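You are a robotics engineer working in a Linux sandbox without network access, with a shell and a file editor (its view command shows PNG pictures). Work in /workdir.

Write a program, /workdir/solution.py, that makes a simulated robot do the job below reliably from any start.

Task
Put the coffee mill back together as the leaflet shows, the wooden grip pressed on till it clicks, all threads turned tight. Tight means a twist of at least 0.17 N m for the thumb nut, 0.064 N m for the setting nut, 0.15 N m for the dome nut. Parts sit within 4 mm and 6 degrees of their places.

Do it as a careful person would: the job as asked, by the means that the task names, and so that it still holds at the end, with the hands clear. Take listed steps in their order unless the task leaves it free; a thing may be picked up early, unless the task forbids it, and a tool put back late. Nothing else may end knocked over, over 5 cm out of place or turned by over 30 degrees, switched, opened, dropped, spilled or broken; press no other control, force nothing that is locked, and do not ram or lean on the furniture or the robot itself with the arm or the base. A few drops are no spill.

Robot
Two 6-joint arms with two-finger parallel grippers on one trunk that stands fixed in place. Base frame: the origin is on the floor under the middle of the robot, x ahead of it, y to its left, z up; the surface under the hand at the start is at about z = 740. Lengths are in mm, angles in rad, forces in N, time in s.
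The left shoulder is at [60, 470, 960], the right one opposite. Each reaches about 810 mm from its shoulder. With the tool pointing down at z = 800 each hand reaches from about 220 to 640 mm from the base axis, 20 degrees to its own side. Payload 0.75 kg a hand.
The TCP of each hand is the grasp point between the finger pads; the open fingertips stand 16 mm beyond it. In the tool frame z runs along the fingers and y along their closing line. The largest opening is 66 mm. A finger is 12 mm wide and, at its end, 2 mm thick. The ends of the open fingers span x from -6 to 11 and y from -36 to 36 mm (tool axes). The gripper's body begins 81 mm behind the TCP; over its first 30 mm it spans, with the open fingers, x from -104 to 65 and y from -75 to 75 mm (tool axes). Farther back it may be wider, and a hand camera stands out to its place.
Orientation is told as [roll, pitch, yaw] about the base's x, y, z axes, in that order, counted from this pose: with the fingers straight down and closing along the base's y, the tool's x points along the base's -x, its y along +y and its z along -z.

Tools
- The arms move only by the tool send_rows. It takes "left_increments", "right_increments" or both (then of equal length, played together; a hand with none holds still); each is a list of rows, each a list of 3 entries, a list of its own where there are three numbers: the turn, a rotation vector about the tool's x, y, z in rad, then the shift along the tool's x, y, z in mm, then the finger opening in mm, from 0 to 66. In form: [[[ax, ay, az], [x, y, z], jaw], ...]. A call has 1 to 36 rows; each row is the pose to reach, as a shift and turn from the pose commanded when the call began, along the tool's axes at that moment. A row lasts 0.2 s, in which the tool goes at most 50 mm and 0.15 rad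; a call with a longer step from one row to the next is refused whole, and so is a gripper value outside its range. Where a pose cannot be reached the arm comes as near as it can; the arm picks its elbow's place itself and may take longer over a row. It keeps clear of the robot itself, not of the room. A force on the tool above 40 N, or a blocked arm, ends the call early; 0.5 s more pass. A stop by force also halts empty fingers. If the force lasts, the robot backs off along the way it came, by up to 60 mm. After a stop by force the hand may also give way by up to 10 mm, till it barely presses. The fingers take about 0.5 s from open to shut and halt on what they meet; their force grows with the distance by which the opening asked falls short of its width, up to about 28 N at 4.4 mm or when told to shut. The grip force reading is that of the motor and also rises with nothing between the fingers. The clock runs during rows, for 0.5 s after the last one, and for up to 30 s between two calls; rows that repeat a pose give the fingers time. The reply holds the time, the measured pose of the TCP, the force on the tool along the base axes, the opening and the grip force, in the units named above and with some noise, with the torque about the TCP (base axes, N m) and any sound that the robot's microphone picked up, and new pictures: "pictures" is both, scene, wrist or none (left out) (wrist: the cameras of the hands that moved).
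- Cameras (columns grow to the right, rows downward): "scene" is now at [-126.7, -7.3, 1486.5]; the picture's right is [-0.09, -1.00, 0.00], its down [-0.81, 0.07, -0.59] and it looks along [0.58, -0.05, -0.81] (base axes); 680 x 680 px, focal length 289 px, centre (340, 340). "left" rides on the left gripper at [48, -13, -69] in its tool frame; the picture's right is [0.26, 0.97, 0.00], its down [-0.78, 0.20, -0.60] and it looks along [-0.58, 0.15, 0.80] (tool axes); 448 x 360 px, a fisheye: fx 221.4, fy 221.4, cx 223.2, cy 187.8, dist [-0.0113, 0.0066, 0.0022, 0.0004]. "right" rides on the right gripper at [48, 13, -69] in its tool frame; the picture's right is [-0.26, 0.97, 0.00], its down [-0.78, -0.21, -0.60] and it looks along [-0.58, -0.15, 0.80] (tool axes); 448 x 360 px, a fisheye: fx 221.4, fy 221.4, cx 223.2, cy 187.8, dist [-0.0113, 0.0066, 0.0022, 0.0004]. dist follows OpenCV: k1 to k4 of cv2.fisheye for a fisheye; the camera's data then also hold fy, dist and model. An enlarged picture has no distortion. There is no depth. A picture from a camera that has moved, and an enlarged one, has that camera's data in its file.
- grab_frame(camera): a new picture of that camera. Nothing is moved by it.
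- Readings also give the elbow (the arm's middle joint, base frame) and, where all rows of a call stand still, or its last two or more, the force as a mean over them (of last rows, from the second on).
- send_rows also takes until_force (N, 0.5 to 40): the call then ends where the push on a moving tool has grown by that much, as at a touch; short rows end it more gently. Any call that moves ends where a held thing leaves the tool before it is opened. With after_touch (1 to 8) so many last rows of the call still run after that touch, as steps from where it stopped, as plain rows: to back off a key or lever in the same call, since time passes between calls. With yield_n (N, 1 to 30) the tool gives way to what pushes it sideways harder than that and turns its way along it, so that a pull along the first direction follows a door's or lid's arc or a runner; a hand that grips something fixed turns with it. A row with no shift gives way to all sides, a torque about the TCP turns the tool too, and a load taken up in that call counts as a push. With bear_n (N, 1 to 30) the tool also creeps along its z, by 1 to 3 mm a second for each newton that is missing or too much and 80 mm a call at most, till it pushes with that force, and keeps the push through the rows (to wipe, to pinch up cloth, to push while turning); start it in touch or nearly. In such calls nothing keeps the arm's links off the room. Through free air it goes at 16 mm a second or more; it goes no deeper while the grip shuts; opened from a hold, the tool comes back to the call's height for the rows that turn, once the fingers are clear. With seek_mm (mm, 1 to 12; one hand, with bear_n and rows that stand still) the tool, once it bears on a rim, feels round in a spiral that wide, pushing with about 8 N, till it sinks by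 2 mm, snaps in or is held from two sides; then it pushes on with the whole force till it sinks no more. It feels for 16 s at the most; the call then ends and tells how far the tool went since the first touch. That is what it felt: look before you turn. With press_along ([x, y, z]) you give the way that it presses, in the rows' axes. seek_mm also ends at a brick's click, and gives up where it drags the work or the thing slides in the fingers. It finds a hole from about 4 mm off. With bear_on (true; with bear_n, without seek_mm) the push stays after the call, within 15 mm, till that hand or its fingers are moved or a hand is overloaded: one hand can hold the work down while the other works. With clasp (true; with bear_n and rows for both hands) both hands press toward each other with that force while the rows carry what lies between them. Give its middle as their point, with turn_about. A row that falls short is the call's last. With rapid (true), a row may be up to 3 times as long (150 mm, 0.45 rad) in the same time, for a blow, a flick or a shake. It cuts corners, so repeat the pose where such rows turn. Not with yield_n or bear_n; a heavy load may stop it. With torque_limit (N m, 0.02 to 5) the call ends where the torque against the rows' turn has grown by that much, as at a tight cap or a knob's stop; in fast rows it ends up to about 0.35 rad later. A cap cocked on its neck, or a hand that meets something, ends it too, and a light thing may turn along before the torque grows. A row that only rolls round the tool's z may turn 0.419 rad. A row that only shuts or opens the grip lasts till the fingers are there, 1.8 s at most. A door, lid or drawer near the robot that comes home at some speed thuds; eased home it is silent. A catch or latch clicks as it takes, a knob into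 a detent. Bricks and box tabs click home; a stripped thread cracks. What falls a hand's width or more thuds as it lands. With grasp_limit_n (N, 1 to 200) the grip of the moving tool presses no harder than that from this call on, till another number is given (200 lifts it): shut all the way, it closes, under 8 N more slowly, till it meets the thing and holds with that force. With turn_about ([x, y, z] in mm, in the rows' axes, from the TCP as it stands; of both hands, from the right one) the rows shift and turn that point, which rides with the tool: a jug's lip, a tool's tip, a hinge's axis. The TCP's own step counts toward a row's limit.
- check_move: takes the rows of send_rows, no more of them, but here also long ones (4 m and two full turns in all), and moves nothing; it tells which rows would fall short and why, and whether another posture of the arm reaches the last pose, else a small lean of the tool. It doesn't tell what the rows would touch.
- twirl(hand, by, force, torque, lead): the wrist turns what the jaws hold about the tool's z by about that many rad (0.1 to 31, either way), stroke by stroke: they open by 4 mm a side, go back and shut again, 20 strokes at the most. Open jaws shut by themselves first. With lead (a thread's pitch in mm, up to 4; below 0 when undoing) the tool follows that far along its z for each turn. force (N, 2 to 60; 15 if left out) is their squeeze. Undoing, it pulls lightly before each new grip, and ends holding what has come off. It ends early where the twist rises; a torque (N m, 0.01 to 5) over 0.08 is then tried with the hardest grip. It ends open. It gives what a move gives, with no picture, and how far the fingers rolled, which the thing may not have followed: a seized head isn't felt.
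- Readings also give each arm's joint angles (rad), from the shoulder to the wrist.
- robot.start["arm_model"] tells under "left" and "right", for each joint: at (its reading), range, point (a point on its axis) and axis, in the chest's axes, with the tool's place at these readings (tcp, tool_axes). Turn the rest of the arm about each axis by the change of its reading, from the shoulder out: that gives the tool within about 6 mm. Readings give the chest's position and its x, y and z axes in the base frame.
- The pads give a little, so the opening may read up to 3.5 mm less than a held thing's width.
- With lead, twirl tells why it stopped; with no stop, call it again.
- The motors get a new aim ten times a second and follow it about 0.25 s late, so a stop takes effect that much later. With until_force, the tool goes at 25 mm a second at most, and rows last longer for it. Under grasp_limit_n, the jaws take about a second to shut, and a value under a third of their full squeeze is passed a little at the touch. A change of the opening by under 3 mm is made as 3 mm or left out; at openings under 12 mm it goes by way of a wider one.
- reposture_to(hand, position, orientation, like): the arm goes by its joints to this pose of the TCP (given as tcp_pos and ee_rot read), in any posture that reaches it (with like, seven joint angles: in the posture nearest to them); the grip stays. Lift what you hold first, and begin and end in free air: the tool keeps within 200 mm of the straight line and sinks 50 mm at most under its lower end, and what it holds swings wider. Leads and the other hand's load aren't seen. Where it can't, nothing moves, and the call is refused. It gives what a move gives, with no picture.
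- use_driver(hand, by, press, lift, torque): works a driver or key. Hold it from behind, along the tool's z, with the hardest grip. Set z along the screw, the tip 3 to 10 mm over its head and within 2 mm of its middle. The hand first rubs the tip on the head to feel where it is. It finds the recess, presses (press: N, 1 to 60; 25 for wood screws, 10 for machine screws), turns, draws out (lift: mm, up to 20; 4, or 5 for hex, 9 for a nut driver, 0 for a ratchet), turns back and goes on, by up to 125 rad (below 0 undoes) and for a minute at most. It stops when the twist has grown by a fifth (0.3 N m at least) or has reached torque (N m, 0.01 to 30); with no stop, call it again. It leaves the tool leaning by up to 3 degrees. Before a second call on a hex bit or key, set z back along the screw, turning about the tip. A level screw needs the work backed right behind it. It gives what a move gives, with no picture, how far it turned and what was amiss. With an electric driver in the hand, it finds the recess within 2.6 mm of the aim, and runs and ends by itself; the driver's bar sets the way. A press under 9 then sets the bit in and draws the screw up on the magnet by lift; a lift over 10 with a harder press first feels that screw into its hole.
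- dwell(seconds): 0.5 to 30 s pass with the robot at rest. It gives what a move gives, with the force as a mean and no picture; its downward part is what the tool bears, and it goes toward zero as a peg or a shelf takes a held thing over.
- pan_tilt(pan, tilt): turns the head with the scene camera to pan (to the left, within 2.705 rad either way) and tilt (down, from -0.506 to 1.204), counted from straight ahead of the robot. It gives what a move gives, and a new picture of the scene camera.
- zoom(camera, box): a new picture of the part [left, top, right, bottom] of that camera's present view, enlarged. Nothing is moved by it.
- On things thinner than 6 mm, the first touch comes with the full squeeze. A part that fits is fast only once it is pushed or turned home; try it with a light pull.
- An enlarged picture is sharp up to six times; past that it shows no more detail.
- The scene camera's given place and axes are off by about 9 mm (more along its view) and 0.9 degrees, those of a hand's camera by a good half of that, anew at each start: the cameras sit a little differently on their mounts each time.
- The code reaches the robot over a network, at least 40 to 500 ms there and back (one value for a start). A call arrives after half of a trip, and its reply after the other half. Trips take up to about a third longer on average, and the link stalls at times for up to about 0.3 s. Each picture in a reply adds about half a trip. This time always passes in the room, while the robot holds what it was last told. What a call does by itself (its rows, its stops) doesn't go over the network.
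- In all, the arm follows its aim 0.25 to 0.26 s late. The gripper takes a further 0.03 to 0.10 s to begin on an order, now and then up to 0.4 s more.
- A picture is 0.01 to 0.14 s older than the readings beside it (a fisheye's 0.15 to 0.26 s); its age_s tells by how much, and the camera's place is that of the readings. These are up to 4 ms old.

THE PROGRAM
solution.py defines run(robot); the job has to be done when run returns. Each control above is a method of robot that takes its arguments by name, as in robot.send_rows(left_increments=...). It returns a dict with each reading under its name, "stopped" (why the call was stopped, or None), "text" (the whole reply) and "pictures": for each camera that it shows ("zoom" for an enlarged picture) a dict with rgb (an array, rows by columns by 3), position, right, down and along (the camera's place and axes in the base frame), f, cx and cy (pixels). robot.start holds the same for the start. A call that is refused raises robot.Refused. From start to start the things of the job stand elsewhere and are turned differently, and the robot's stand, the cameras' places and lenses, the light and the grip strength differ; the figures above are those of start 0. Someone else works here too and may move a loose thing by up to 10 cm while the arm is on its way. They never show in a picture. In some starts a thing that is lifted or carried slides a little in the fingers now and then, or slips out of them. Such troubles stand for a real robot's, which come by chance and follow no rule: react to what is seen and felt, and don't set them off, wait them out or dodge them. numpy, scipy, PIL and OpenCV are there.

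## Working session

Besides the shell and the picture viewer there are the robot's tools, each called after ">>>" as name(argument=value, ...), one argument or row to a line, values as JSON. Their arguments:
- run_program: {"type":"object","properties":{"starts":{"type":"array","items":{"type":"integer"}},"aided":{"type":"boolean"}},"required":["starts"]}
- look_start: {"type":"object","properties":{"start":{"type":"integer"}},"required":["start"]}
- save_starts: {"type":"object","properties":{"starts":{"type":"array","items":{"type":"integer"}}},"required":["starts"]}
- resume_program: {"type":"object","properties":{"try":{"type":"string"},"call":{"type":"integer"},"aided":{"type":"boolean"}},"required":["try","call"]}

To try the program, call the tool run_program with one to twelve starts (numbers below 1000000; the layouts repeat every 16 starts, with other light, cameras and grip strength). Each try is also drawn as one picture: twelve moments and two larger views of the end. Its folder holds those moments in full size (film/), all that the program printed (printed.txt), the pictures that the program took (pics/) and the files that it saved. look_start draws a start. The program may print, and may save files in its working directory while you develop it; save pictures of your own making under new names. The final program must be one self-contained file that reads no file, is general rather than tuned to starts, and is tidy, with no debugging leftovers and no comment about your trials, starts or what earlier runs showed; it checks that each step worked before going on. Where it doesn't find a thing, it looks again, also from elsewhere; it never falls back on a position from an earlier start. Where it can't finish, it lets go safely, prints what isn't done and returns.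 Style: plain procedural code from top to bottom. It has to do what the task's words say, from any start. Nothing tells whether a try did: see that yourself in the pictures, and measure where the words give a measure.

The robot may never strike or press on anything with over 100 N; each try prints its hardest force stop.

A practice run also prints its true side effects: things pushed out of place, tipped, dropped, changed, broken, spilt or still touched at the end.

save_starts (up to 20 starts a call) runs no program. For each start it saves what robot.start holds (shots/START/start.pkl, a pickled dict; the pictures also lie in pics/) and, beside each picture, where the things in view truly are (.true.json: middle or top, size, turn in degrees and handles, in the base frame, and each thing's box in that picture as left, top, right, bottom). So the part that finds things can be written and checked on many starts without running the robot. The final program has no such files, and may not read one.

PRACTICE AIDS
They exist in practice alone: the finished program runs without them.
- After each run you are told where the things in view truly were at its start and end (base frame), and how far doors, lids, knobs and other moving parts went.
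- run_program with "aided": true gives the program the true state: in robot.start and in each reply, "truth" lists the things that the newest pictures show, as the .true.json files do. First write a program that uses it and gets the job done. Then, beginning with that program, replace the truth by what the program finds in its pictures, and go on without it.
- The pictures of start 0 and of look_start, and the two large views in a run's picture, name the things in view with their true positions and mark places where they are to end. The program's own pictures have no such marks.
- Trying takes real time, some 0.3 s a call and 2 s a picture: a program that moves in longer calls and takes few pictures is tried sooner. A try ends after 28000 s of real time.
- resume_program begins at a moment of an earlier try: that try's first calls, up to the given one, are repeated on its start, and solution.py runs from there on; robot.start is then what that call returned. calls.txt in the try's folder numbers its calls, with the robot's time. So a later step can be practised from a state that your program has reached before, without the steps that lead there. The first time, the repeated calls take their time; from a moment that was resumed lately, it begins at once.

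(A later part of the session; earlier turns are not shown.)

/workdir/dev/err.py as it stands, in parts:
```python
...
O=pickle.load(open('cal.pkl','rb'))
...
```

```bash
cd /workdir && ls -la . dev runs | head -80
```

```text
.:
total 44
drwxr-xr-x  7 agent agent  4096 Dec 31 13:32 .
drwxr-xr-x 22 root  root   4096 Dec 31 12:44 ..
drwxr-xr-x  2 agent agent  4096 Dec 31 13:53 dev
drwxr-xr-x  2 agent agent  4096 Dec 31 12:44 pics
drwxr-xr-x 16 agent agent  4096 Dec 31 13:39 runs
drwxr-xr-x 18 agent agent  4096 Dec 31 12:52 shots
-rw-r--r--  1 agent agent 10260 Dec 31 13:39 solution.py
drwxr-xr-x  3 agent agent  4096 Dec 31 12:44 start0

dev:
total 1384
drwxr-xr-x 2 agent agent    4096 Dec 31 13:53 .
drwxr-xr-x 7 agent agent    4096 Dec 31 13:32 ..
-rw-r--r-- 1 agent agent    5089 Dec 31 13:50 ba.py
-rw-r--r-- 1 agent agent    1593 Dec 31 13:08 base0.py
-rw-r--r-- 1 agent agent 1261003 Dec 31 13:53 cal.pkl
-rw-r--r-- 1 agent agent    3067 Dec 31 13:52 dims.json
-rw-r--r-- 1 agent agent     503 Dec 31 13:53 err.py
-rw-r--r-- 1 agent agent    1147 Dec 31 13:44 fit1.py
-rw-r--r-- 1 agent agent    2004 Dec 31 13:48 fit2.py
-rw-r--r-- 1 agent agent     897 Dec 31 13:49 fit3.py
-rw-r--r-- 1 agent agent     726 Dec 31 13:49 fit3b.py
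-rw-r--r-- 1 agent agent    1208 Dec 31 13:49 fit3c.py
-rw-r--r-- 1 agent agent    1779 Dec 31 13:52 fit4.py
-rw-r--r-- 1 agent agent     492 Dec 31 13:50 fit5.py
-rw-r--r-- 1 agent agent     896 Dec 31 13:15 kin.py
-rw-r--r-- 1 agent agent    5556 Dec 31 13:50 models.py
-rw-r--r-- 1 agent agent    7723 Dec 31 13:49 mounts.pkl
-rw-r--r-- 1 agent agent     808 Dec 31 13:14 tile.py
-rw-r--r-- 1 agent agent    5599 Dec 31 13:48 vis0.py
-rw-r--r-- 1 agent agent   63557 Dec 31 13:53 world.pkl

runs:
total 64
drwxr-xr-x 16 agent agent 4096 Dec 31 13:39 .
drwxr-xr-x  7 agent agent 4096 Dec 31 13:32 ..
drwxr-xr-x  4 agent agent 4096 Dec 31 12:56 002_start9
drwxr-xr-x  3 agent agent 4096 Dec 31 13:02 003_start9
drwxr-xr-x  4 agent agent 4096 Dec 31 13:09 004_start9
drwxr-xr-x  4 agent agent 4096 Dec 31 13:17 005_start9
drwxr-xr-x  4 agent agent 4096 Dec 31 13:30 006_start9
drwxr-xr-x  4 agent agent 4096 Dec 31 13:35 007_start0
drwxr-xr-x  4 agent agent 4096 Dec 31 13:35 007_start1
drwxr-xr-x  4 agent agent 4096 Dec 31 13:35 007_start10
drwxr-xr-x  4 agent agent 4096 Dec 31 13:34 007_start13
drwxr-xr-x  4 agent agent 4096 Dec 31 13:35 007_start2
drwxr-xr-x  4 agent agent 4096 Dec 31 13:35 007_start3
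drwxr-xr-x  4 agent agent 4096 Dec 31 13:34 007_start4
drwxr-xr-x  4 agent agent 4096 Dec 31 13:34 007_start6
drwxr-xr-x  4 agent agent 4096 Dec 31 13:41 008_start9
```

```bash
cd /workdir && cat dev/base0.py dev/kin.py dev/vis0.py
```

```text
import numpy as np, cv2, pickle, time
from scipy.spatial.transform import Rotation as Ro
np.set_printoptions(precision=2,suppress=True,linewidth=200)
DOWN=np.diag([-1.,1,-1])
S={}
LOG=[]
def rot(r,p,y): return Ro.from_euler('xyz',[r,p,y]).as_matrix()@DOWN
def pose(h,r=None):
    r=r or S['r']
    return np.array(r[h+'_tcp_pos']),rot(*r[h+'_ee_rot'])
def call(name,**k):
    r=getattr(S['robot'],name)(**k)
    if 'left_tcp_pos' in r: S['r']=r
    LOG.append((name,k,{a:b for a,b in r.items() if a!='pictures'}))
    return r
def step(h,dp,dR=np.eye(3),jaw=None,v=30,hold=0,**k):
    p,R=pose(h)
    if jaw is not None: S[h]=jaw
    d=R.T@np.array(dp,float); w=R.T@Ro.from_matrix(dR).as_rotvec()
    n=int(max(1,np.ceil(np.linalg.norm(d)/v),np.ceil(np.linalg.norm(w)/0.12)))
    rows=[[list(w*(i+1)/n),list(d*(i+1)/n),S.get(h,66)] for i in range(n)]
    rows+=[rows[-1]]*hold
    return call('send_rows',**{h+'_increments':rows},**k)
def goto(h,P,Rt,n=1,jaw=None,say=False):
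    for i in range(n):
        p,R=pose(h)
        r=step(h,np.array(P)-p,Rt@R.T,jaw)
        p,R=pose(h)
        if say: print(h,i,'err',p-P,np.degrees(Ro.from_matrix(R@Rt.T).as_rotvec()),r[h+'_force'],r[h+'_moment'],r['stopped'])
SHOTS=[]
def shot(cam,tag='',box=None):
    r=call('grab_frame',camera=cam) if box is None else call('zoom',camera=cam,box=box)
    p=r['pictures'][cam if box is None else 'zoom']
    SHOTS.append(dict(cam=cam,tag=tag,pic=p,box=box,read={a:b for a,b in S['r'].items() if a!='pictures'},truth=r.get('truth')))
    return r
def save():
    pickle.dump((SHOTS,LOG),open('data.pkl','wb'))
SHOULDER={'left':np.array([60.,470,960]),'right':np.array([60.,-470,960])}
UPPER,FORE,HAND=305.85,300.0,199.7
def Rx(a): return Ro.from_rotvec([a,0,0]).as_matrix()
def Ry(a): return Ro.from_rotvec([0,a,0]).as_matrix()
def Rz(a): return Ro.from_rotvec([0,0,a]).as_matrix()
def fk(h,q):
    A=Rz(q[0])@Ry(q[1]); B=A@Ry(q[2]); C=B@Rz(q[3])@Ry(q[4])@Rz(q[5])
    return SHOULDER[h]+UPPER*A[:,2]+FORE*B[:,2]+HAND*C[:,2],C
def ik(h,p,R):
    w=p-HAND*R[:,2]-SHOULDER[h]; d=np.linalg.norm(w)
    c=(d*d-UPPER**2-FORE**2)/(2*UPPER*FORE)
    if c>0.97: return None
    e=np.arccos(c)
    q=[np.arctan2(w[1],w[0]),np.arccos(w[2]/d)-np.arctan2(FORE*np.sin(e),UPPER+FORE*c),e]
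    M=(Rz(q[0])@Ry(q[1]+e)).T@R
    return np.array(q+[np.arctan2(M[1,2],M[0,2]),np.arccos(M[2,2]),np.arctan2(M[2,1],-M[2,0])])
def aim(yaw,tilt=0,roll=0): return Rz(np.radians(yaw))@Ry(-np.radians(tilt))@Rx(np.radians(roll))@DOWN
import numpy as np, cv2
from scipy.spatial.transform import Rotation as Ro
from scipy.spatial import ConvexHull
def frame(p=(0,0,0),R=np.eye(3)):
    T=np.eye(4); T[:3,:3]=R; T[:3,3]=p; return T
def turn(v): return cv2.Rodrigues(np.array(v,float))[0]
def flat(x,y,z,yaw=0): return frame([x,y,z],turn([0,0,yaw]))
def apply(T,X): return np.asarray(X,float)@T[:3,:3].T+T[:3,3]
inv=np.linalg.inv
def unit(v): return v/(np.linalg.norm(v,axis=-1,keepdims=True)+1e-12)
def lathe(profile,n=32,at=(0,0),phase=0):
    a=2*np.pi*(np.arange(n)+phase)/n
    V=np.array([[at[0]+r*np.cos(t),at[1]+r*np.sin(t),z] for r,z in profile for t in a])
    F=[]
    for i in range(len(profile)-1):
        for j in range(n):
            p,q=i*n+j,i*n+(j+1)%n
            if profile[i][0]: F.append((p,q,q+n))
            if profile[i+1][0]: F.append((p,q+n,p+n))
    return V,np.array(F)
BOXF=np.array([(0,1,3),(0,3,2),(4,6,7),(4,7,5),(0,4,5),(0,5,1),(2,3,7),(2,7,6),(0,2,6),(0,6,4),(1,5,7),(1,7,3)])
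def box(x0,x1,y0,y1,z0,z1):
    return np.array([[x,y,z] for x in sorted((x0,x1)) for y in sorted((y0,y1)) for z in (z0,z1)],float),BOXF
def hull(V):
    V=np.array(V,float); h=ConvexHull(V); F=h.simplices.copy()
    n=np.cross(V[F[:,1]]-V[F[:,0]],V[F[:,2]]-V[F[:,0]])
    bad=(n*h.equations[:,:3]).sum(1)<0; F[bad]=F[bad,::-1]
    return V,F
def hole(r,z,at=(0,0),n=24): return lathe([(r+.05,z+.02),(r,z+.02),(r,z-1)],n,at)
def mesh(*solids):
    V=np.vstack([s[0] for s in solids]); o=np.cumsum([0]+[len(s[0]) for s in solids])
    F=np.vstack([s[1]+k for s,k in zip(solids,o)])
    N=unit(np.cross(V[F[:,1]]-V[F[:,0]],V[F[:,2]]-V[F[:,0]]))
    side={(f[i],f[i-2]):k for k,f in enumerate(F.tolist()) for i in range(3)}
    E=np.array([(a,b,k,side[b,a]) for (a,b),k in side.items() if a<b and (b,a) in side])
    c=(N[E[:,2]]*N[E[:,3]]).sum(1)
    return dict(V=V,F=F,N=N,E=E[c<0.9999],sharp=c[c<0.9999]<0.6)
def view(pic):
    T=frame(pic['position'],Ro.from_matrix(np.array([pic['right'],pic['down'],pic['along']]).T).as_matrix())
    im=cv2.GaussianBlur(pic['rgb'].astype(np.float32),(0,0),0.9); lev=cv2.blur(cv2.blur(im,(21,21)),(21,21))+25
    g=np.dstack([cv2.Sobel(im,cv2.CV_32F,1,0,scale=1/8)/lev,cv2.Sobel(im,cv2.CV_32F,0,1,scale=1/8)/lev])
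    return dict(T=T,f=pic['f'],c=np.array([pic['cx'],pic['cy']])-0.5,dist=pic.get('dist'),rgb=pic['rgb'],gx=g[...,:3].copy(),gy=g[...,3:].copy())
def pixel(v,P):
    if v['dist'] is None: return v['f']*P[...,:2]/np.maximum(P[...,2:],1e-3)+v['c']
    r=np.hypot(P[...,0],P[...,1])+1e-9; t=np.arctan2(r,P[...,2]); k=v['dist']; t2=t*t
    return v['f']*(t*(1+t2*(k[0]+t2*(k[1]+t2*(k[2]+t2*k[3]))))/r)[...,None]*P[...,:2]+v['c']
def project(v,X): return pixel(v,apply(inv(v['T']),X))
def ray(v,uv):
    d=(np.array(uv,float)-v['c'])/v['f']
    if v['dist'] is None: P=np.concatenate([d,np.ones_like(d[...,:1])],-1)
    else:
        r=np.linalg.norm(d,axis=-1,keepdims=True)+1e-9; t=r; k=v['dist']
        for _ in range(6): t2=t*t; t=r/(1+t2*(k[0]+t2*(k[1]+t2*(k[2]+t2*k[3]))))
        P=np.concatenate([d/r*np.sin(t),np.cos(t)],-1)
    return unit(P)@v['T'][:3,:3].T
def onplane(v,uv,z):
    d=ray(v,uv); p=v['T'][:3,3]; return p+d*((z-p[2])/d[...,2:])
def edges(v,bodies,spacing=4):
    """-> per body (edge idx, t)"""
    C=inv(v['T']); tri=[]; out=[]; H,W=v['rgb'].shape[:2]
    for b in bodies:
        m=b['mesh']; T=C@b['T']; V=apply(T,m['V'])
        front=((m['N']@T[:3,:3].T)*V[m['F'][:,0]]).sum(1)<0
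        E=m['E']; f1,f2=front[E[:,2]],front[E[:,3]]
        k=np.flatnonzero((f1!=f2)|(m['sharp']&f1))
        A,B=V[E[k,0]],V[E[k,1]]
        L=np.linalg.norm(unit(A)-unit(B),axis=1)*v['f']; cum=np.r_[0,np.cumsum(L)]
        s=np.arange(spacing/2,cum[-1],spacing); i=np.searchsorted(cum,s)-1; t=((s-cum[i])/L[i])[:,None]
        P=A[i]+t*(B[i]-A[i]); u=pixel(v,P)
        ok=(u>4).all(1)&(u<[W-5,H-5]).all(1)&(unit(P)[:,2]>0.5)
        out.append([E[k[i[ok]],:2],t[ok],P[ok]])
        tri.append(V[m['F'][front]])
    for tr in tri:
        tr=tr[np.abs(np.linalg.det(tr))>1e-3]
        if not len(tr): continue
        d=unit(tr.reshape(-1,3)); mid=unit(d.mean(0)); cone=(d@mid).min()
        M=inv(tr).astype(np.float32)
        for o in out:
            near=np.flatnonzero(unit(o[2])@mid>=cone)
            if not len(near): continue
            P=o[2][near]; P=(P-0.7*unit(P)).astype(np.float32)
            a,b,c=(P@M[:,:,i].T for i in range(3))
            keep=np.ones(len(o[2]),bool); keep[near[((a>0)&(b>0)&(c>0)&(a+b+c>1)).any(1)]]=False
            o[:]=[x[keep] for x in o]
    return out
def peaks(v,u,n,reach,K=3):
    s=np.arange(-reach-1,reach+1.01,0.5)
    tg=n[:,::-1]*[1,-1]; g=0; gt=0
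    for o in (-1.5,0,1.5):
        P=((u+o*tg)[:,None]+s[:,None]*n[:,None]).astype(np.float32)
        gx,gy=(cv2.remap(v[k],P,None,cv2.INTER_CUBIC) for k in('gx','gy'))
        g=g+gx*n[:,None,:1]+gy*n[:,None,1:]; gt=gt+gx*tg[:,None,:1]+gy*tg[:,None,1:]
    g=np.linalg.norm(g,axis=2)/3; gt=np.linalg.norm(gt,axis=2)[:,1:-1]/3
    a,b,c=g[:,:-2],g[:,1:-1],g[:,2:]
    w=((b>a)&(b>=c))*b*b/(b*b+0.04**2+4*gt*gt)
    d=s[1:-1]+0.25*(a-c)/np.minimum(a-2*b+c,-1e-9)
    k=np.argsort(-w,axis=1)[:,:K]
    w=np.take_along_axis(w,k,1)
    return np.where(w>0,np.take_along_axis(d,k,1),0),np.where(w>0.12,w,0)
def draw(v,bodies,scale=1,col=(0,255,0),spacing=4):
    im=cv2.resize(v['rgb'][:,:,::-1],None,fx=scale,fy=scale,interpolation=cv2.INTER_CUBIC)
    for e,t,P in edges(v,bodies,spacing):
        for u in (pixel(v,P)+.5)*scale-.5: im[int(round(u[1])),int(round(u[0]))]=col
    return im
def nudge(T,x):
    return frame(T[:3,3]+x[:3],turn(x[3:])@T[:3,:3])
```

```bash
cd /workdir && cat dev/models.py dev/dims.json dev/ba.py dev/err.py
```

```text
from vis0 import *
import json,os
D0=dict(
 case=dict(b=64,bh=8,w=57,d=56,sw=44,fw=49,h=85,sl=29.5,sh=44,pw=14,pz=62,pt=4,sy=50,sr=3,st=144,th=128,br=1.5),
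 tray=dict(w=28,x1=61.5,x0=-38,h=32,t=4,fx=-43,fw=29,fh=34,fl=4,kz=17,kr=8,k0=-61.5,k1=-55),
 board=dict(w=62,h=8,r=19.5,sy=50,sr=3.7),
 ring=dict(R=26,r=19,ri=15.5,h0=20,h=25),
 spindle=dict(R=14,h0=4,r1=7,h1=28,r=4,th=76,h=113,rt=3),
 hopper=dict(r0=29,h0=6,R=43,h=32,Ri=41,ri=26.5),
 bridge=dict(l=61,w=9,h=6,r=4.6,sy=50,sr=3.6),
 crank=dict(R=9.5,h=14,r=4.5,L=80,w=5,t=4,pr=7.5,ph=5,pin=3,H=22),
 spacer=dict(R=8,h=12,r=4.6),collar=dict(R=9,h=8,r=4.6),
 thumb=dict(R=12.5,h=13,r=3.2),setting=dict(R=17,h=10,r=4.2),
 dome=dict(R=12.6,h=12,r=8.5,H=19),
 grip=dict(r=8.5,h0=22,R=14,h1=26,h2=31,r3=11,h3=35.5,r4=6,H=38),
 rest=dict(l=42.5,y0=21,y1=29,h=10,w=5,h2=8),
 finger=dict(t1=8,t2=-1,tt=1.,ax=3.5,az=-5,at=9,b1=24,b1t=20,b1x=24,i1=16,b2=-17,i2=-9,b2t=20,b2x=-17,y=0.2,lean=3,z=16.))
if os.path.exists('/workdir/dev/dims.json'):
    for k,v in json.load(open('/workdir/dev/dims.json')).items(): D0[k].update({a:b for a,b in v.items() if a in D0[k]})
def tube(R,r,h,n=32,at=(0,0),phase=0): return lathe([(r,0),(R,0),(R,h),(r,h),(r,0)],n,at,phase)
def finger(t1,t2,tt,ax,az,at,b1,b1t,b1x,i1,b2,i2,b2t,b2x,y,lean,z,sg=1):
    V=np.array([(t1,0,z),(t2,0,z),(b2,lean,-36),(i2,lean,-36),(ax,lean*(16-az)/52,az),(i1,lean,-36),(b1,lean,-36),
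       (t1,tt,z),(t2,tt,z),(b2x,b2t,-36),(i2,b2t,-36),(ax,at,az),(i1,b1t,-36),(b1x,b1t,-36)],float)+[0,y,0]
    F=[(0,4,1),(1,4,3),(1,3,2),(0,5,4),(0,6,5)]
    F+=[(a+7,c+7,b+7) for a,b,c in F]+[f for i in range(7) for f in((i,(i+1)%7,(i+1)%7+7),(i,(i+1)%7+7,i+7))]
    F=np.array(F)
    return V*[1,sg,1],F[:,::-1] if sg>0 else F
def solids(kind,d):
    g=type('g',(),d)
    if kind=='case':
        s=[hull([(a*(g.b-i),b*(g.b-i),z) for a in(-1,1) for b in(-1,1) for i,z in((0,0.5),(g.br*.3,g.bh-.4))]),box(-g.pw,g.pw,-g.sw,g.sw,g.pz-g.pt,g.pz),box(-g.d,-g.fw,-g.sw,g.sw,g.sh,g.h),box(g.d,g.fw,-g.sw,g.sw,g.bh,g.h)]
        for k in(-1,1):
            s+=[box(-g.d,g.d,k*g.sw,k*g.w,g.bh,g.h),box(-g.d,g.fw,k*g.sl,k*g.sw,g.bh,g.sh),lathe([(g.sr,g.h),(g.sr,g.st-1),(g.sr-.8,g.st),(0,g.st)],12,(0,k*g.sy))]
        return s
    if kind=='tray':
        V,F=lathe([(3,-g.fx),(3,-g.k1-1.5),(g.kr,-g.k1),(g.kr,-g.k0-3),(4,-g.k0),(0,-g.k0)],16)
        return [box(g.fx,g.x0,-g.fw,g.fw,0,g.fh),box(g.x0,g.x1,g.w-g.t,g.w,0,g.h),box(g.x0,g.x1,-g.w+g.t,-g.w,0,g.h),box(g.x1-g.t,g.x1,-g.w+g.t,g.w-g.t,0,g.h),box(g.x0,g.x1-g.t,-g.w+g.t,g.w-g.t,0,g.fl),(V[:,[2,1,0]]*[-1,1,1]+[0,0,g.kz],F)]
    if kind=='board': return [box(-g.w,g.w,-g.w,g.w,0,g.h),hole(g.r,g.h,n=40),hole(g.sr,g.h,(0,g.sy)),hole(g.sr,g.h,(0,-g.sy))]
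    if kind=='bridge': return [box(-g.w,g.w,-g.l,g.l,0,g.h),hole(g.r,g.h),hole(g.sr,g.h,(0,g.sy)),hole(g.sr,g.h,(0,-g.sy))]
    if kind=='ring': return [lathe([(g.ri,0),(g.r,0),(g.r,g.h0),(g.R,g.h0),(g.R,g.h),(g.ri,g.h),(g.ri,0)],40)]
    if kind=='spindle': return [lathe([(0,0),(g.R,0),(g.R,g.h0),(g.r1,g.h1),(g.r,g.h1),(g.r,g.h-1.2),(g.rt,g.h),(0,g.h)],24)]
    if kind=='hopper': return [lathe([(g.ri,0),(g.r0,0),(g.r0,g.h0),(g.R,g.h),(g.Ri,g.h),(g.ri,g.h0),(g.ri,0)],48)]
    if kind=='crank': return [tube(g.R,g.r,g.h),box(-g.w,g.w,-g.L+5,-8,0,g.t),lathe([(0,0),(g.pr,0),(g.pr,g.ph),(g.pin,g.ph),(g.pin,g.H),(0,g.H)],20,(0,-g.L))]
    if kind in('spacer','collar'): return [tube(g.R,g.r,g.h)]
    if kind=='thumb': return [lathe([(0,0),(g.R,0),(g.R,g.h),(0,g.h)],12),hole(g.r,g.h)]
    if kind=='setting': return [lathe([(0,0),(g.R,0),(g.R,g.h),(0,g.h)],10),hole(g.r,g.h)]
    if kind=='dome': return [lathe([(0,0),(g.R,0),(g.R,g.h),(0,g.h)],8),lathe([(g.r+.05,g.h+.02)]+[(g.r*np.cos(a),g.h+.02+(g.H-g.h)*np.sin(a)) for a in np.radians([0,20,40,60,75])]+[(0,g.H)],24)]
    if kind=='grip': return [lathe([(0,0),(g.r,0),(g.r,g.h0),(g.R-1.5,g.h0+1),(g.R,g.h1),(g.R-.3,g.h2),(g.r3,g.h3),(g.r4,g.H-.4),(0,g.H)])]
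    if kind=='rest': return [box(-g.l,g.l,k*g.y0,k*g.y1,0,g.h) for k in(-1,1)]+[box(-g.w,g.w,-g.y0,g.y0,0,g.h2)]
    if kind=='finger': return [finger(**d)]
    if kind=='finger-': return [finger(**d,sg=-1)]
def build(kind,D=D0,grad=False):
    d=D[kind.strip('-')]; m=mesh(*solids(kind,d))
    if kind.startswith('finger'):
        keep=[tuple(e[:2]) in[(0,1),(1,2),(3,4),(4,5),(0,6),(7,13),(8,9),(7,8)] for e in m['E'].tolist()]; m['E']=m['E'][keep]; m['sharp']=m['sharp'][keep]
    if grad: m['dV']={k:(np.vstack([s[0] for s in solids(kind,{**d,k:d[k]+.01})])-m['V'])/.01 for k in d}
    return m
NAMES={'mill case':'case','grounds tray':'tray','top board':'board','burr ring':'ring','burr spindle':'spindle','red hopper':'hopper','iron bridge':'bridge','white spacer':'spacer','mill crank':'crank','brass collar':'collar','thumb nut':'thumb','setting nut':'setting','dome nut':'dome','wooden grip':'grip','bridge rest':'rest'}
def from_truth(truth):
    B=[]
    for t in truth:
        if t['name'] not in NAMES: continue
        k=NAMES[t['name']]; T=flat(*t['centre'][:2],t['foot_top_z'][0],np.radians(t['yaw']+90))
        if k=='crank': T=T@flat(0,39,0)
        if k=='bridge' and not any(x['name']=='bridge rest' for x in truth): B.append(dict(kind='rest',T=T@flat(-27,0,-10)))
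        B.append(dict(kind=k,T=T))
    return B
def shade(sg):
    rings=[[(-3,-1,17),(11,-1,17),(-3,3,17),(11,3,17)],[(-19,3,-27),(24,3,-27),(-19,23,-27),(19,23,-27)],[(-28,5,-50),(36,5,-50),(-28,31,-50),(34,31,-50)],[(-28,6,-80),(32,6,-80),(-28,33,-80),(32,33,-80)]]
    return mesh(*[hull(np.array(a+b)*[1,sg,1]) for a,b in zip(rings,rings[1:])])
{"case": {"b": 64.39806920231182, "bh": 8.678454438751478, "w": 56.84281241634263, "d": 56.799157211938365, "sw": 42.55051584152342, "fw": 48.8808455762959, "h": 83.8608909829606, "sl": 30.205978848951208, "sh": 45.76963813246714, "pw": 17.331609758555768, "pz": 66.89628688918339, "pt": 6.4003586026936325, "sy": 50.01526667912579, "sr": 2.752156327557, "st": 143.23391729183595, "th": 128.0, "br": 1.5}, "tray": {"w": 28.37793349045982, "x1": 61.37568074378246, "x0": -38.70396732345568, "h": 31.31290683024802, "t": 3.7722670678839947, "fx": -45.491482719416055, "fw": 28.743725419474504, "fh": 33.26908130443483, "fl": 3.727058104613828, "kz": 17.709037642784025, "kr": 7.78370903539603, "k0": -62.56524779588003, "k1": -55.54399337683956}, "board": {"w": 61.98596303063199, "h": 7.354671221901512, "r": 20.884115451957914, "sy": 50.02526162942163, "sr": 3.904055651335121}, "ring": {"R": 26.02593477416892, "r": 20.12023113233973, "ri": 15.321573830007202, "h0": 19.66142536710342, "h": 24.68519978373037}, "spindle": {"R": 14.081611261522568, "h0": 7.073370158017747, "r1": 7.140614643452065, "h1": 27.98688720984351, "r": 3.8291312258210115, "th": 76.0, "h": 112.93095220608502, "rt": 3.0149818151317485}, "hopper": {"r0": 30.390782285905978, "h0": 7.073703131204211, "R": 43.12509935379531, "h": 31.69812096773167, "Ri": 39.93346944086918, "ri": 27.25911868407068}, "bridge": {"l": 61.07785823298422, "w": 9.040533662651121, "h": 5.809844772809412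, "r": 4.480507329507875, "sy": 50.05775133440393, "sr": 3.7515155548720203}, "crank": {"R": 9.590735886001415, "h": 13.810546954161032, "r": 4.12691908989642, "L": 80.27195447682304, "w": 5.4218146966860425, "t": 5.2742298974700805, "pr": 7.856717127839172, "ph": 5.3180952174690805, "pin": 3.2101069736559253, "H": 20.433295831861916}, "spacer": {"R": 8.038507140267912, "h": 11.861293272311919, "r": 4.497421222210866}, "collar": {"R": 9.009130582472535, "h": 7.963910054798774, "r": 4.4259684257748315}, "thumb": {"R": 12.524638169022433, "h": 12.900490001250445, "r": 3.274375440322426}, "setting": {"R": 17.007850913360265, "h": 9.925507151497618, "r": 4.2966431138295516}, "dome": {"R": 12.598510991621387, "h": 11.03023832152603, "r": 9.472256601791523, "H": 19.309441152870765}, "grip": {"r": 8.916780640200702, "h0": 20.894537801860757, "R": 14.068959490275335, "h1": 23.24490227276748, "h2": 31.66238335741128, "r3": 13.034824806661806, "h3": 33.49760113113614, "r4": 10.960746880151735, "H": 35.735775658864775}, "rest": {"l": 42.34323450575567, "y0": 21.135962477879957, "y1": 28.944671449682435, "h": 9.44685172953495, "w": 5.814679393633625, "h2": 3.4897999900473984}, "finger": {"t1": 8.97931723984299, "t2": -1.3100510248394177, "tt": 1.1635645953982925, "ax": 1.4705388586154617, "az": -4.564991419499347, "at": 9.0, "b1": 25.4, "b1t": 25.13987947174089, "b1x": 18.449536813858373, "i1": 12.298435515117179, "b2": -20.1574310951945, "i2": -10.036407769439561, "b2t": 24.394530954594142, "b2x": -20.710463723312735, "y": -0.030503890015484744, "lean": 5.213070203895705, "z": 15.73991446127153}}from models import *
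import scipy.sparse as sp, scipy.sparse.linalg as spl
def ent(T,sd,**k): return dict(T=T.copy(),T0=T.copy(),sd=np.r_[sd[:3],np.radians(sd[3:])]+1e-6,**k)
def offset(e): return np.r_[e['T'][:3,3]-e['T0'][:3,3],Ro.from_matrix(e['T'][:3,:3]@e['T0'][:3,:3].T).as_rotvec()]
def ba(shots,reaches,dims=(),fixed=(),D=D0,say=False,spacing=4):
    """shot: dict(v, rig, off, items=[(kind, ent or None, offT)], shade=[(mesh,T rel rig)])"""
    ents=list({id(e):e for s in shots for e in [s['rig']]+[i[1] for i in s['items']]}.values()); col={id(e):6*i for i,e in enumerate(ents)}
    keys=[(k,a) for k in dims for a in D[k] if (k,a) not in fixed]; dc={k:6*len(ents)+i for i,k in enumerate(keys)}; n=6*len(ents)+len(keys)
    kinds={i[0] for s in shots for i in s['items']}
    M=None
    for reach in reaches:
        if M is None or dims: M={k:(build(k,D,k.strip('-') in dims) if dims else MESH[k]) for k in kinds}
        I=[];Jc=[];Val=[];Dd=[];W=[];row=0;tag=[]
        for si,s in enumerate(shots):
            v=s['v']; v['T']=s['rig']['T']@s['off']
            B=[dict(mesh=M[k],T=e['T']@o) for k,e,o in s['items']]+[dict(mesh=m,T=s['rig']['T']@o) for m,o in s.get('shade',[])]
            s['B']=B
            for (k,e,o),b,(E,t,P) in zip(s['items'],B,edges(v,B,spacing)):
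                if not len(P): continue
                Rc=v['T'][:3,:3]; V=b['mesh']['V']; u=pixel(v,P)
                tg=unit(pixel(v,P+.01*unit(V[E[:,1]]-V[E[:,0]])@b['T'][:3,:3].T@Rc)-u); nn=tg[:,::-1]*[1,-1]
                d,w=peaks(v,u,nn,reach*max(1,(v['f']/400)**.5))
                G=np.stack([((pixel(v,P+.01*Rc[i])-u)*nn).sum(1)/.01 for i in range(3)],1); X=apply(v['T'],P)
                J=[G,np.cross(X-e['T'][:3,3],G),-G,-np.cross(X-s['rig']['T'][:3,3],G)]
                c=list(range(col[id(e)],col[id(e)]+6))+list(range(col[id(s['rig'])],col[id(s['rig'])]+6))
                for a,dV in b['mesh'].get('dV',{}).items():
                    if (k.strip('-'),a) in dc: J.append((((dV[E[:,0]]*(1-t)+dV[E[:,1]]*t)@b['T'][:3,:3].T)*G).sum(1)[:,None]); c.append(dc[k.strip('-'),a])
                J=np.hstack(J); I.append(np.repeat(np.arange(row,row+len(J)),len(c))); Jc.append(np.tile(c,len(J))); Val.append(J.ravel()); Dd.append(d); W.append(w); row+=len(J); tag+=[si]*len(J)
        if not row:
            for s in shots: s["ok"]=s["n"]=0
            return
        J=sp.csr_matrix((np.concatenate(Val),(np.concatenate(I),np.concatenate(Jc))),shape=(row,n)); J.eliminate_zeros(); d=np.vstack(Dd); w=np.vstack(W)
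        pi=np.r_[np.concatenate([1/e['sd']**2 for e in ents]),np.ones(len(keys))]; x0=np.r_[np.concatenate([offset(e) for e in ents]),np.zeros(len(keys))]
        x=np.zeros(n)
        for sg in np.geomspace(max(reach/2,.7),max(reach/6,.5),6):
            r=d-(J@x)[:,None]; p=w*np.exp(-r*r/(2*sg*sg)); p/=p.sum(1,keepdims=True)+.15
            k=0.25/sg**2
            H=(J.T@J.multiply(k*p.sum(1)[:,None])).toarray()+np.diag(pi)
            x=np.linalg.solve(H,J.T@(k*(p*d).sum(1))-pi*x0)
        for e in ents: e['T']=nudge(e['T'],x[col[id(e)]:][:6])
        for k in keys: D[k[0]][k[1]]=float(D[k[0]][k[1]]+x[dc[k]])
        ok=((np.abs(d-(J@x)[:,None])<.8)&(w>0)).any(1); tag=np.array(tag)
        for si,s in enumerate(shots): s['ok']=ok[tag==si].mean() if (tag==si).any() else 0; s['n']=(tag==si).sum()
        if say: print(reach,row,ok.mean().round(3))
    return H,col
MESH={k:build(k) for k in list(D0)+['finger-']}
def channels(v,blur):
    gx,gy=v['gx'],v['gy']; a,b,c=(gx*gx).sum(2),(gx*gy).sum(2),(gy*gy).sum(2); m=a+c
    return np.stack([cv2.GaussianBlur(((a*np.cos(t)**2+2*b*np.cos(t)*np.sin(t)+c*np.sin(t)**2)/(m+1e-9))**4*m/(m+.04**2),(0,0),blur) for t in np.arange(8)*np.pi/8])
def coarse(s,span=10,step=.6,roll=6):
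    v=s['v']; v['T']=s['rig']['T']@s['off']
    B=[dict(mesh=MESH[k],T=e['T']@o) for k,e,o in s['items']]+[dict(mesh=m,T=s['rig']['T']@o) for m,o in s.get('shade',[])]
    Ps=[];K=[]
    for it,b,(E,t,P) in zip(s['items'],B,edges(v,B,5)):
        V=b['mesh']['V']; tg=pixel(v,P+.01*unit(V[E[:,1]]-V[E[:,0]])@b['T'][:3,:3].T@v['T'][:3,:3])-pixel(v,P)
        Ps.append(P); K.append(np.round(np.arctan2(tg[:,0],-tg[:,1])/np.pi*8).astype(int)%8)
    P=np.vstack(Ps); K=np.concatenate(K); C=channels(v,np.radians(step)*v['f']*.5); C-=np.stack([cv2.GaussianBlur(c,(0,0),6) for c in C]); H,W=C.shape[1:]
    g=np.radians(np.arange(-span,span+.01,step)); cand=np.array([(a,b,c) for a in g for b in g for c in np.radians(np.arange(-roll,roll+.01,step*2.5))])
    Rs=Ro.from_rotvec(cand).as_matrix().astype(np.float32); sc=[]
    P=P[::max(1,len(P)//400)].astype(np.float32);K=K[::max(1,len(K)//400)]
    for R in np.array_split(Rs,10):
        u=np.round(pixel(v,P@R)).astype(int); sc.append(C[K,u[...,1].clip(0,H-1),u[...,0].clip(0,W-1)].mean(1))
    R=Rs[np.concatenate(sc).argmax()].astype(float)
    s['rig']['T']=v['T']@frame(R=Ro.from_matrix(R).as_matrix())@inv(s['off'])
def savedims(): json.dump(D0,open('/workdir/dev/dims.json','w'))
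def showdims(ks):
    for k in ks: print(k,' '.join(f'{a}={b:.2f}' for a,b in D0[k].items()))
exec(open('base0.py').read()); exec(open('kin.py').read())
O=pickle.load(open('cal.pkl','rb'))
for o in O:
    o['q']=np.delete(o['read'][o['h']+'_joint angles'],2); o['dp']=o['T'][:3,3]-o['T0'][:3,3]; o['dw']=np.degrees(Ro.from_matrix(o['T'][:3,:3]@o['T0'][:3,:3].T).as_rotvec())
if __name__=='__main__':
  for o in O:
    if o['run'].endswith('start9') and o['h']=='right' and o['ok']>.62: print(o['T0'][:3,3].round(),o['q'],o['dp'].round(1),o['dw'].round(1),(o['dw']@o['T0'][:3,:3]).round(1),o['n'])
```

```bash
cd /workdir/dev && cat fit2.py fit3.py fit4.py fit5.py; sed -n '/^def run/,$p' ../solution.py; python3 - <<'E'
exec(open('err.py').read().split("if __name__")[0])
import collections
c=collections.Counter((o['run'],o['h']) for o in O if o['ok']>.62)
print(c)
print(O[0].keys())
E
```

```text
from ba import *
from base0 import pose
import pickle,time
from tile import tile
np.set_printoptions(precision=2,suppress=True,linewidth=200)
shots=[];MT={}
tool=ent(np.eye(4),[0]*6)
for run in [f'007_start{s}' for s in [0,1,2,3,4,6,10,13]]+['004_start9','008_start9']:
    S,L=pickle.load(open(f'../runs/{run}/data.pkl','rb'))
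    for h in ['right','left']:
        Z=[x for x in S if x['tag'] in('jawz','jaw','sidew') and x['cam']==h][:6]
        if not Z: continue
        rig=ent(inv(frame(*pose(h,Z[0]['read'])))@view(Z[0]['pic'])['T'],[5,5,5,.5,.5,.5])
        sh=[dict(v=view(x['pic']),rig=rig,off=np.eye(4),items=[('finger',tool,flat(0,x['read'][h+'_width']/2,0)),('finger-',tool,flat(0,-x['read'][h+'_width']/2,0))]) for x in Z]
        g=np.arange(-16,16.1,1.); cand=np.array(np.meshgrid(g,g,g*1.4)).reshape(3,-1).T.astype(np.float32); sc=0
        for s in sh[::2]:
            v=s['v']; v['T']=rig['T']; B=[dict(mesh=MESH[k],T=o) for k,e,o in s['items']]; C=channels(v,1.5)
            for b,(E,t,P) in zip(B,edges(v,B,14)):
                V=b['mesh']['V']; tg=pixel(v,P+.01*unit(V[E[:,1]]-V[E[:,0]])@v['T'][:3,:3])-pixel(v,P); K=np.round(np.arctan2(tg[:,0],-tg[:,1])/np.pi*8).astype(int)%8
                u=np.round(pixel(v,P.astype(np.float32)-cand[:,None])).astype(int); sc=sc+C[K,u[...,1].clip(0,359),u[...,0].clip(0,447)].sum(1)
        rig['T']=rig['T']@frame(cand[sc.argmax()])
        ba(sh,[6,4]); shots+=sh; MT[run[4:],h]=rig
ba(shots,[8,6,6,4,4,3,3,2,2],['finger'],say=True,fixed=[('finger','t1')]); showdims(['finger'])
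for k,r in MT.items(): print(k,offset(r)*[1,1,1,57.3,57.3,57.3],offset(r)[:3]@r['T'][:3,:3])
print(np.mean([offset(r) for r in MT.values()],0)*[1,1,1,57.3,57.3,57.3],np.std([offset(r) for r in MT.values()],0)*[1,1,1,57.3,57.3,57.3])
pickle.dump(MT,open('mounts.pkl','wb')); savedims()
def dr(s):
    v=dict(s['v']); v['rgb']=(255*(v['rgb']/255.)**0.6).astype('uint8'); return draw(v,s['B'],1.15,spacing=3)
tile([dr(shots[i]) for i in(1,3,5,19,21,22)],3,515)
from ba import *
from base0 import pose
import pickle,time
from tile import tile
np.set_printoptions(precision=2,suppress=True,linewidth=200)
S,L=pickle.load(open(f'../runs/008_start9/data.pkl','rb'))
B,rig=pickle.load(open('world.pkl','rb'))['008_start9']
rig=ent(rig['T'],[0]*6)
for k in('finger','finger-'): MESH[k]=build(k)
shots=[];Ts=[]
for x in [x for x in S if x['tag']=='finger']:
    T=frame(*pose('left',x['read'])); e=ent(T,[10,10,10,4,4,4]); w=x['read']['left_width']/2
    s=dict(v=view(x['pic']),rig=rig,off=np.eye(4),items=[('finger',e,flat(0,w,0)),('finger-',e,flat(0,-w,0))]); shots.append(s); Ts.append(e)
    v=s['v']; v['T']=rig['T']; s['B']=[dict(mesh=MESH[k],T=e['T']@o) for k,e,o in s['items']]
def dr(s):
    v=dict(s['v']); v['rgb']=(255*(v['rgb']/255.)**0.6).astype('uint8'); return draw(v,s['B'],1,spacing=3)[230:630,130:550]
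tile([dr(s) for s in shots[:8]],4,420,400)
from ba import *
from base0 import pose
import pickle,time
from tile import tile
np.set_printoptions(precision=2,suppress=True,linewidth=200)
W=pickle.load(open('world.pkl','rb')); MT=pickle.load(open('mounts.pkl','rb'))
SH={1:shade(1),-1:shade(-1)}
OUT=[]
for run in ['008_start9','005_start9']+list(W)[1:]:
    S,L=pickle.load(open(f'../runs/{run}/data.pkl','rb'))
    B,srig=W[run if run in W else '008_start9']; items=[(b['kind'],b,np.eye(4)) for b in B]
    shots=[dict(v=view(x['pic']),rig=srig,off=np.eye(4),items=items) for x in S if x['tag']=='tile']; cal=[]
    for x in S:
        if x['tag'] not in('cal','part'): continue
        h=x['cam']; w=x['read'][h+'_width']/2
        if x['tag']=='cal': rig=ent(frame(*pose(h,x['read'])),[10,10,10,4,4,4])
        s=dict(v=view(x['pic']),rig=rig,off=MT[run[4:],h]['T'],items=items,shade=[(SH[k],flat(0,k*w,0)) for k in SH],x=x)
        if x['tag']=='cal':
            coarse(s,8,.7,5)
            Bf=[(k,ent(b['T'],[0]*6),o) for k,b,o in items]; s['items']=Bf; ba([s],[6,4,3,2]); s['items']=items; cal.append(s)
        shots.append(s)
    if run=='008_start9':
        ks=[k for k in D0 if k!='finger']
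        ba(shots,[5,4,3,3,2,2,2],ks,say=False,fixed=[('case','br')]); showdims(ks); savedims()
        for k in ks: MESH[k]=build(k)
        tile([draw(s['v'],s['B'],1.15,spacing=3) for s in [cal[0],cal[3],cal[9]]+[[s for s in shots if s.get('x',{}).get('tag')=='part'][i] for i in(13,23,36)]],3,515)
    elif run!='005_start9': ba(shots,[2,2])
    print(run,np.array([s['ok'] for s in cal]).round(1)[:24]); 
    for s in cal: OUT.append(dict(run=run,h=s['x']['cam'],read=s['x']['read'],T=s['rig']['T'],T0=s['rig']['T0'],ok=s['ok'],n=s['n']))
pickle.dump(OUT,open('cal.pkl','wb')); pickle.dump(W,open('world.pkl','wb'))
src=open('fit4.py').read()
exec(src[:src.index("    if run=='008_start9'")].replace("['008_start9','005_start9']+list(W)[1:]","['008_start9']"))
import copy
for h in ['right','left']:
  for fs in [.97,.985,1,1.015,1.03]:
    o=[]
    for s in cal:
        if s['x']['cam']!=h: continue
        s2=dict(s); s2['v']=dict(s['v'],f=s['v']['f']*fs); s2['rig']=copy.deepcopy(s['rig']); s2['items']=Bf
        ba([s2],[6,4,3,2,2]); o.append(s2['ok'])
    print(h,fs,np.array(o),np.mean(o).round(3))
def run(robot):
    S['robot']=robot; S['r']=robot.start
    truth=robot.start['truth']
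    goto('left',[340,390,1020],aim(0)); goto('right',[340,-390,1020],aim(0))
    r=call('pan_tilt',pan=-0.06,tilt=0.87); f=r['pictures']['scene']['f']; sv=view(r['pictures']['scene'])
    truth=r['truth']
    SHOTS.append(dict(cam='scene',tag='full',pic=r['pictures']['scene'],truth=truth))
    for cx in [-0.32,-.1,.1,0.3]:
      for cy in [-.1,.06]: shot('scene','tile',[340+f*(cx-.16),340+f*(cy-.16),340+f*(cx+.16),340+f*(cy+.16)])
    P={'right':[([450,-250,900],0,0),([560,-260,900],30,0),([380,-130,850],0,0),([540,-90,930],0,20),([640,-80,930],40,35),([600,-300,890],80,10),([400,-300,830],10,30),([330,-150,830],-20,30),([520,-50,860],0,60)],
       'left':[([420,130,850],0,0),([520,190,850],-30,0),([600,130,870],0,25),([380,60,850],10,30),([470,130,860],-80,25),([620,40,930],-45,35),([400,220,830],-10,35)]}
    for h,sg in [('right',-1),('left',1)]:
        for p,y,t in P[h]:
            R=aim(y,t)
            if ik(h,np.array(p),R) is None: print('skip',p); continue
            goto(h,[p[0],p[1],960],R); goto(h,p,R); call('dwell',seconds=0.5)
            v=view(shot(h,'cal')['pictures'][h])
            for th in truth:
                d=np.linalg.norm(th['centre']-v['T'][:3,3]); u=project(v,th['centre'])
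                if d<300 and 90<u[0]<360 and 40<u[1]<260:
                    s=max(42,221*np.linalg.norm(th['size'])/2.4/d+18)
                    shot(h,'part',[max(0,u[0]-s),max(0,u[1]-s),min(448,u[0]+s),min(360,u[1]+s)])
            goto(h,[p[0],p[1],960],R)
        goto(h,[340,390*sg,1020],aim(0))
    h='left'
    goto(h,[230,60,1130],aim(-150),2,jaw=40)
    for i in range(9):
        u=project(sv,pose(h)[0]+[0,0,40]); call('dwell',seconds=.5)
        shot('scene','finger',[u[0]-56,u[1]-56,u[0]+56,u[1]+56])
        shot('scene','hand',[u[0]-130,u[1]-190,u[0]+130,u[1]+70])
        step(h,[0,0,0],Rz(np.radians(30)))
    goto(h,[330,90,1000],aim(-90,55),2,jaw=66)
    goto('right',[330,-40,1000],aim(-90),2,jaw=40)
    for i in range(7):
        call('dwell',seconds=.5); shot('left','side',[150,110,300,260]); shot('left','sidew')
        step('right',[0,0,0],Rz(np.radians(45)))
    save()
Counter({('005_start9', 'right'): 36, ('005_start9', 'left'): 35, ('007_start0', 'left'): 12, ('007_start1', 'right'): 12, ('007_start1', 'left'): 12, ('007_start3', 'right'): 12, ('007_start3', 'left'): 12, ('007_start4', 'right'): 12, ('007_start6', 'right'): 12, ('007_start10', 'right'): 12, ('007_start10', 'left'): 12, ('007_start13', 'right'): 12, ('007_start13', 'left'): 12, ('007_start2', 'right'): 11, ('007_start2', 'left'): 11, ('007_start4', 'left'): 11, ('007_start6', 'left'): 11, ('007_start0', 'right'): 10, ('008_start9', 'right'): 9, ('008_start9', 'left'): 6})
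dict_keys(['run', 'h', 'read', 'T', 'T0', 'ok', 'n', 'q', 'dp', 'dw'])
```

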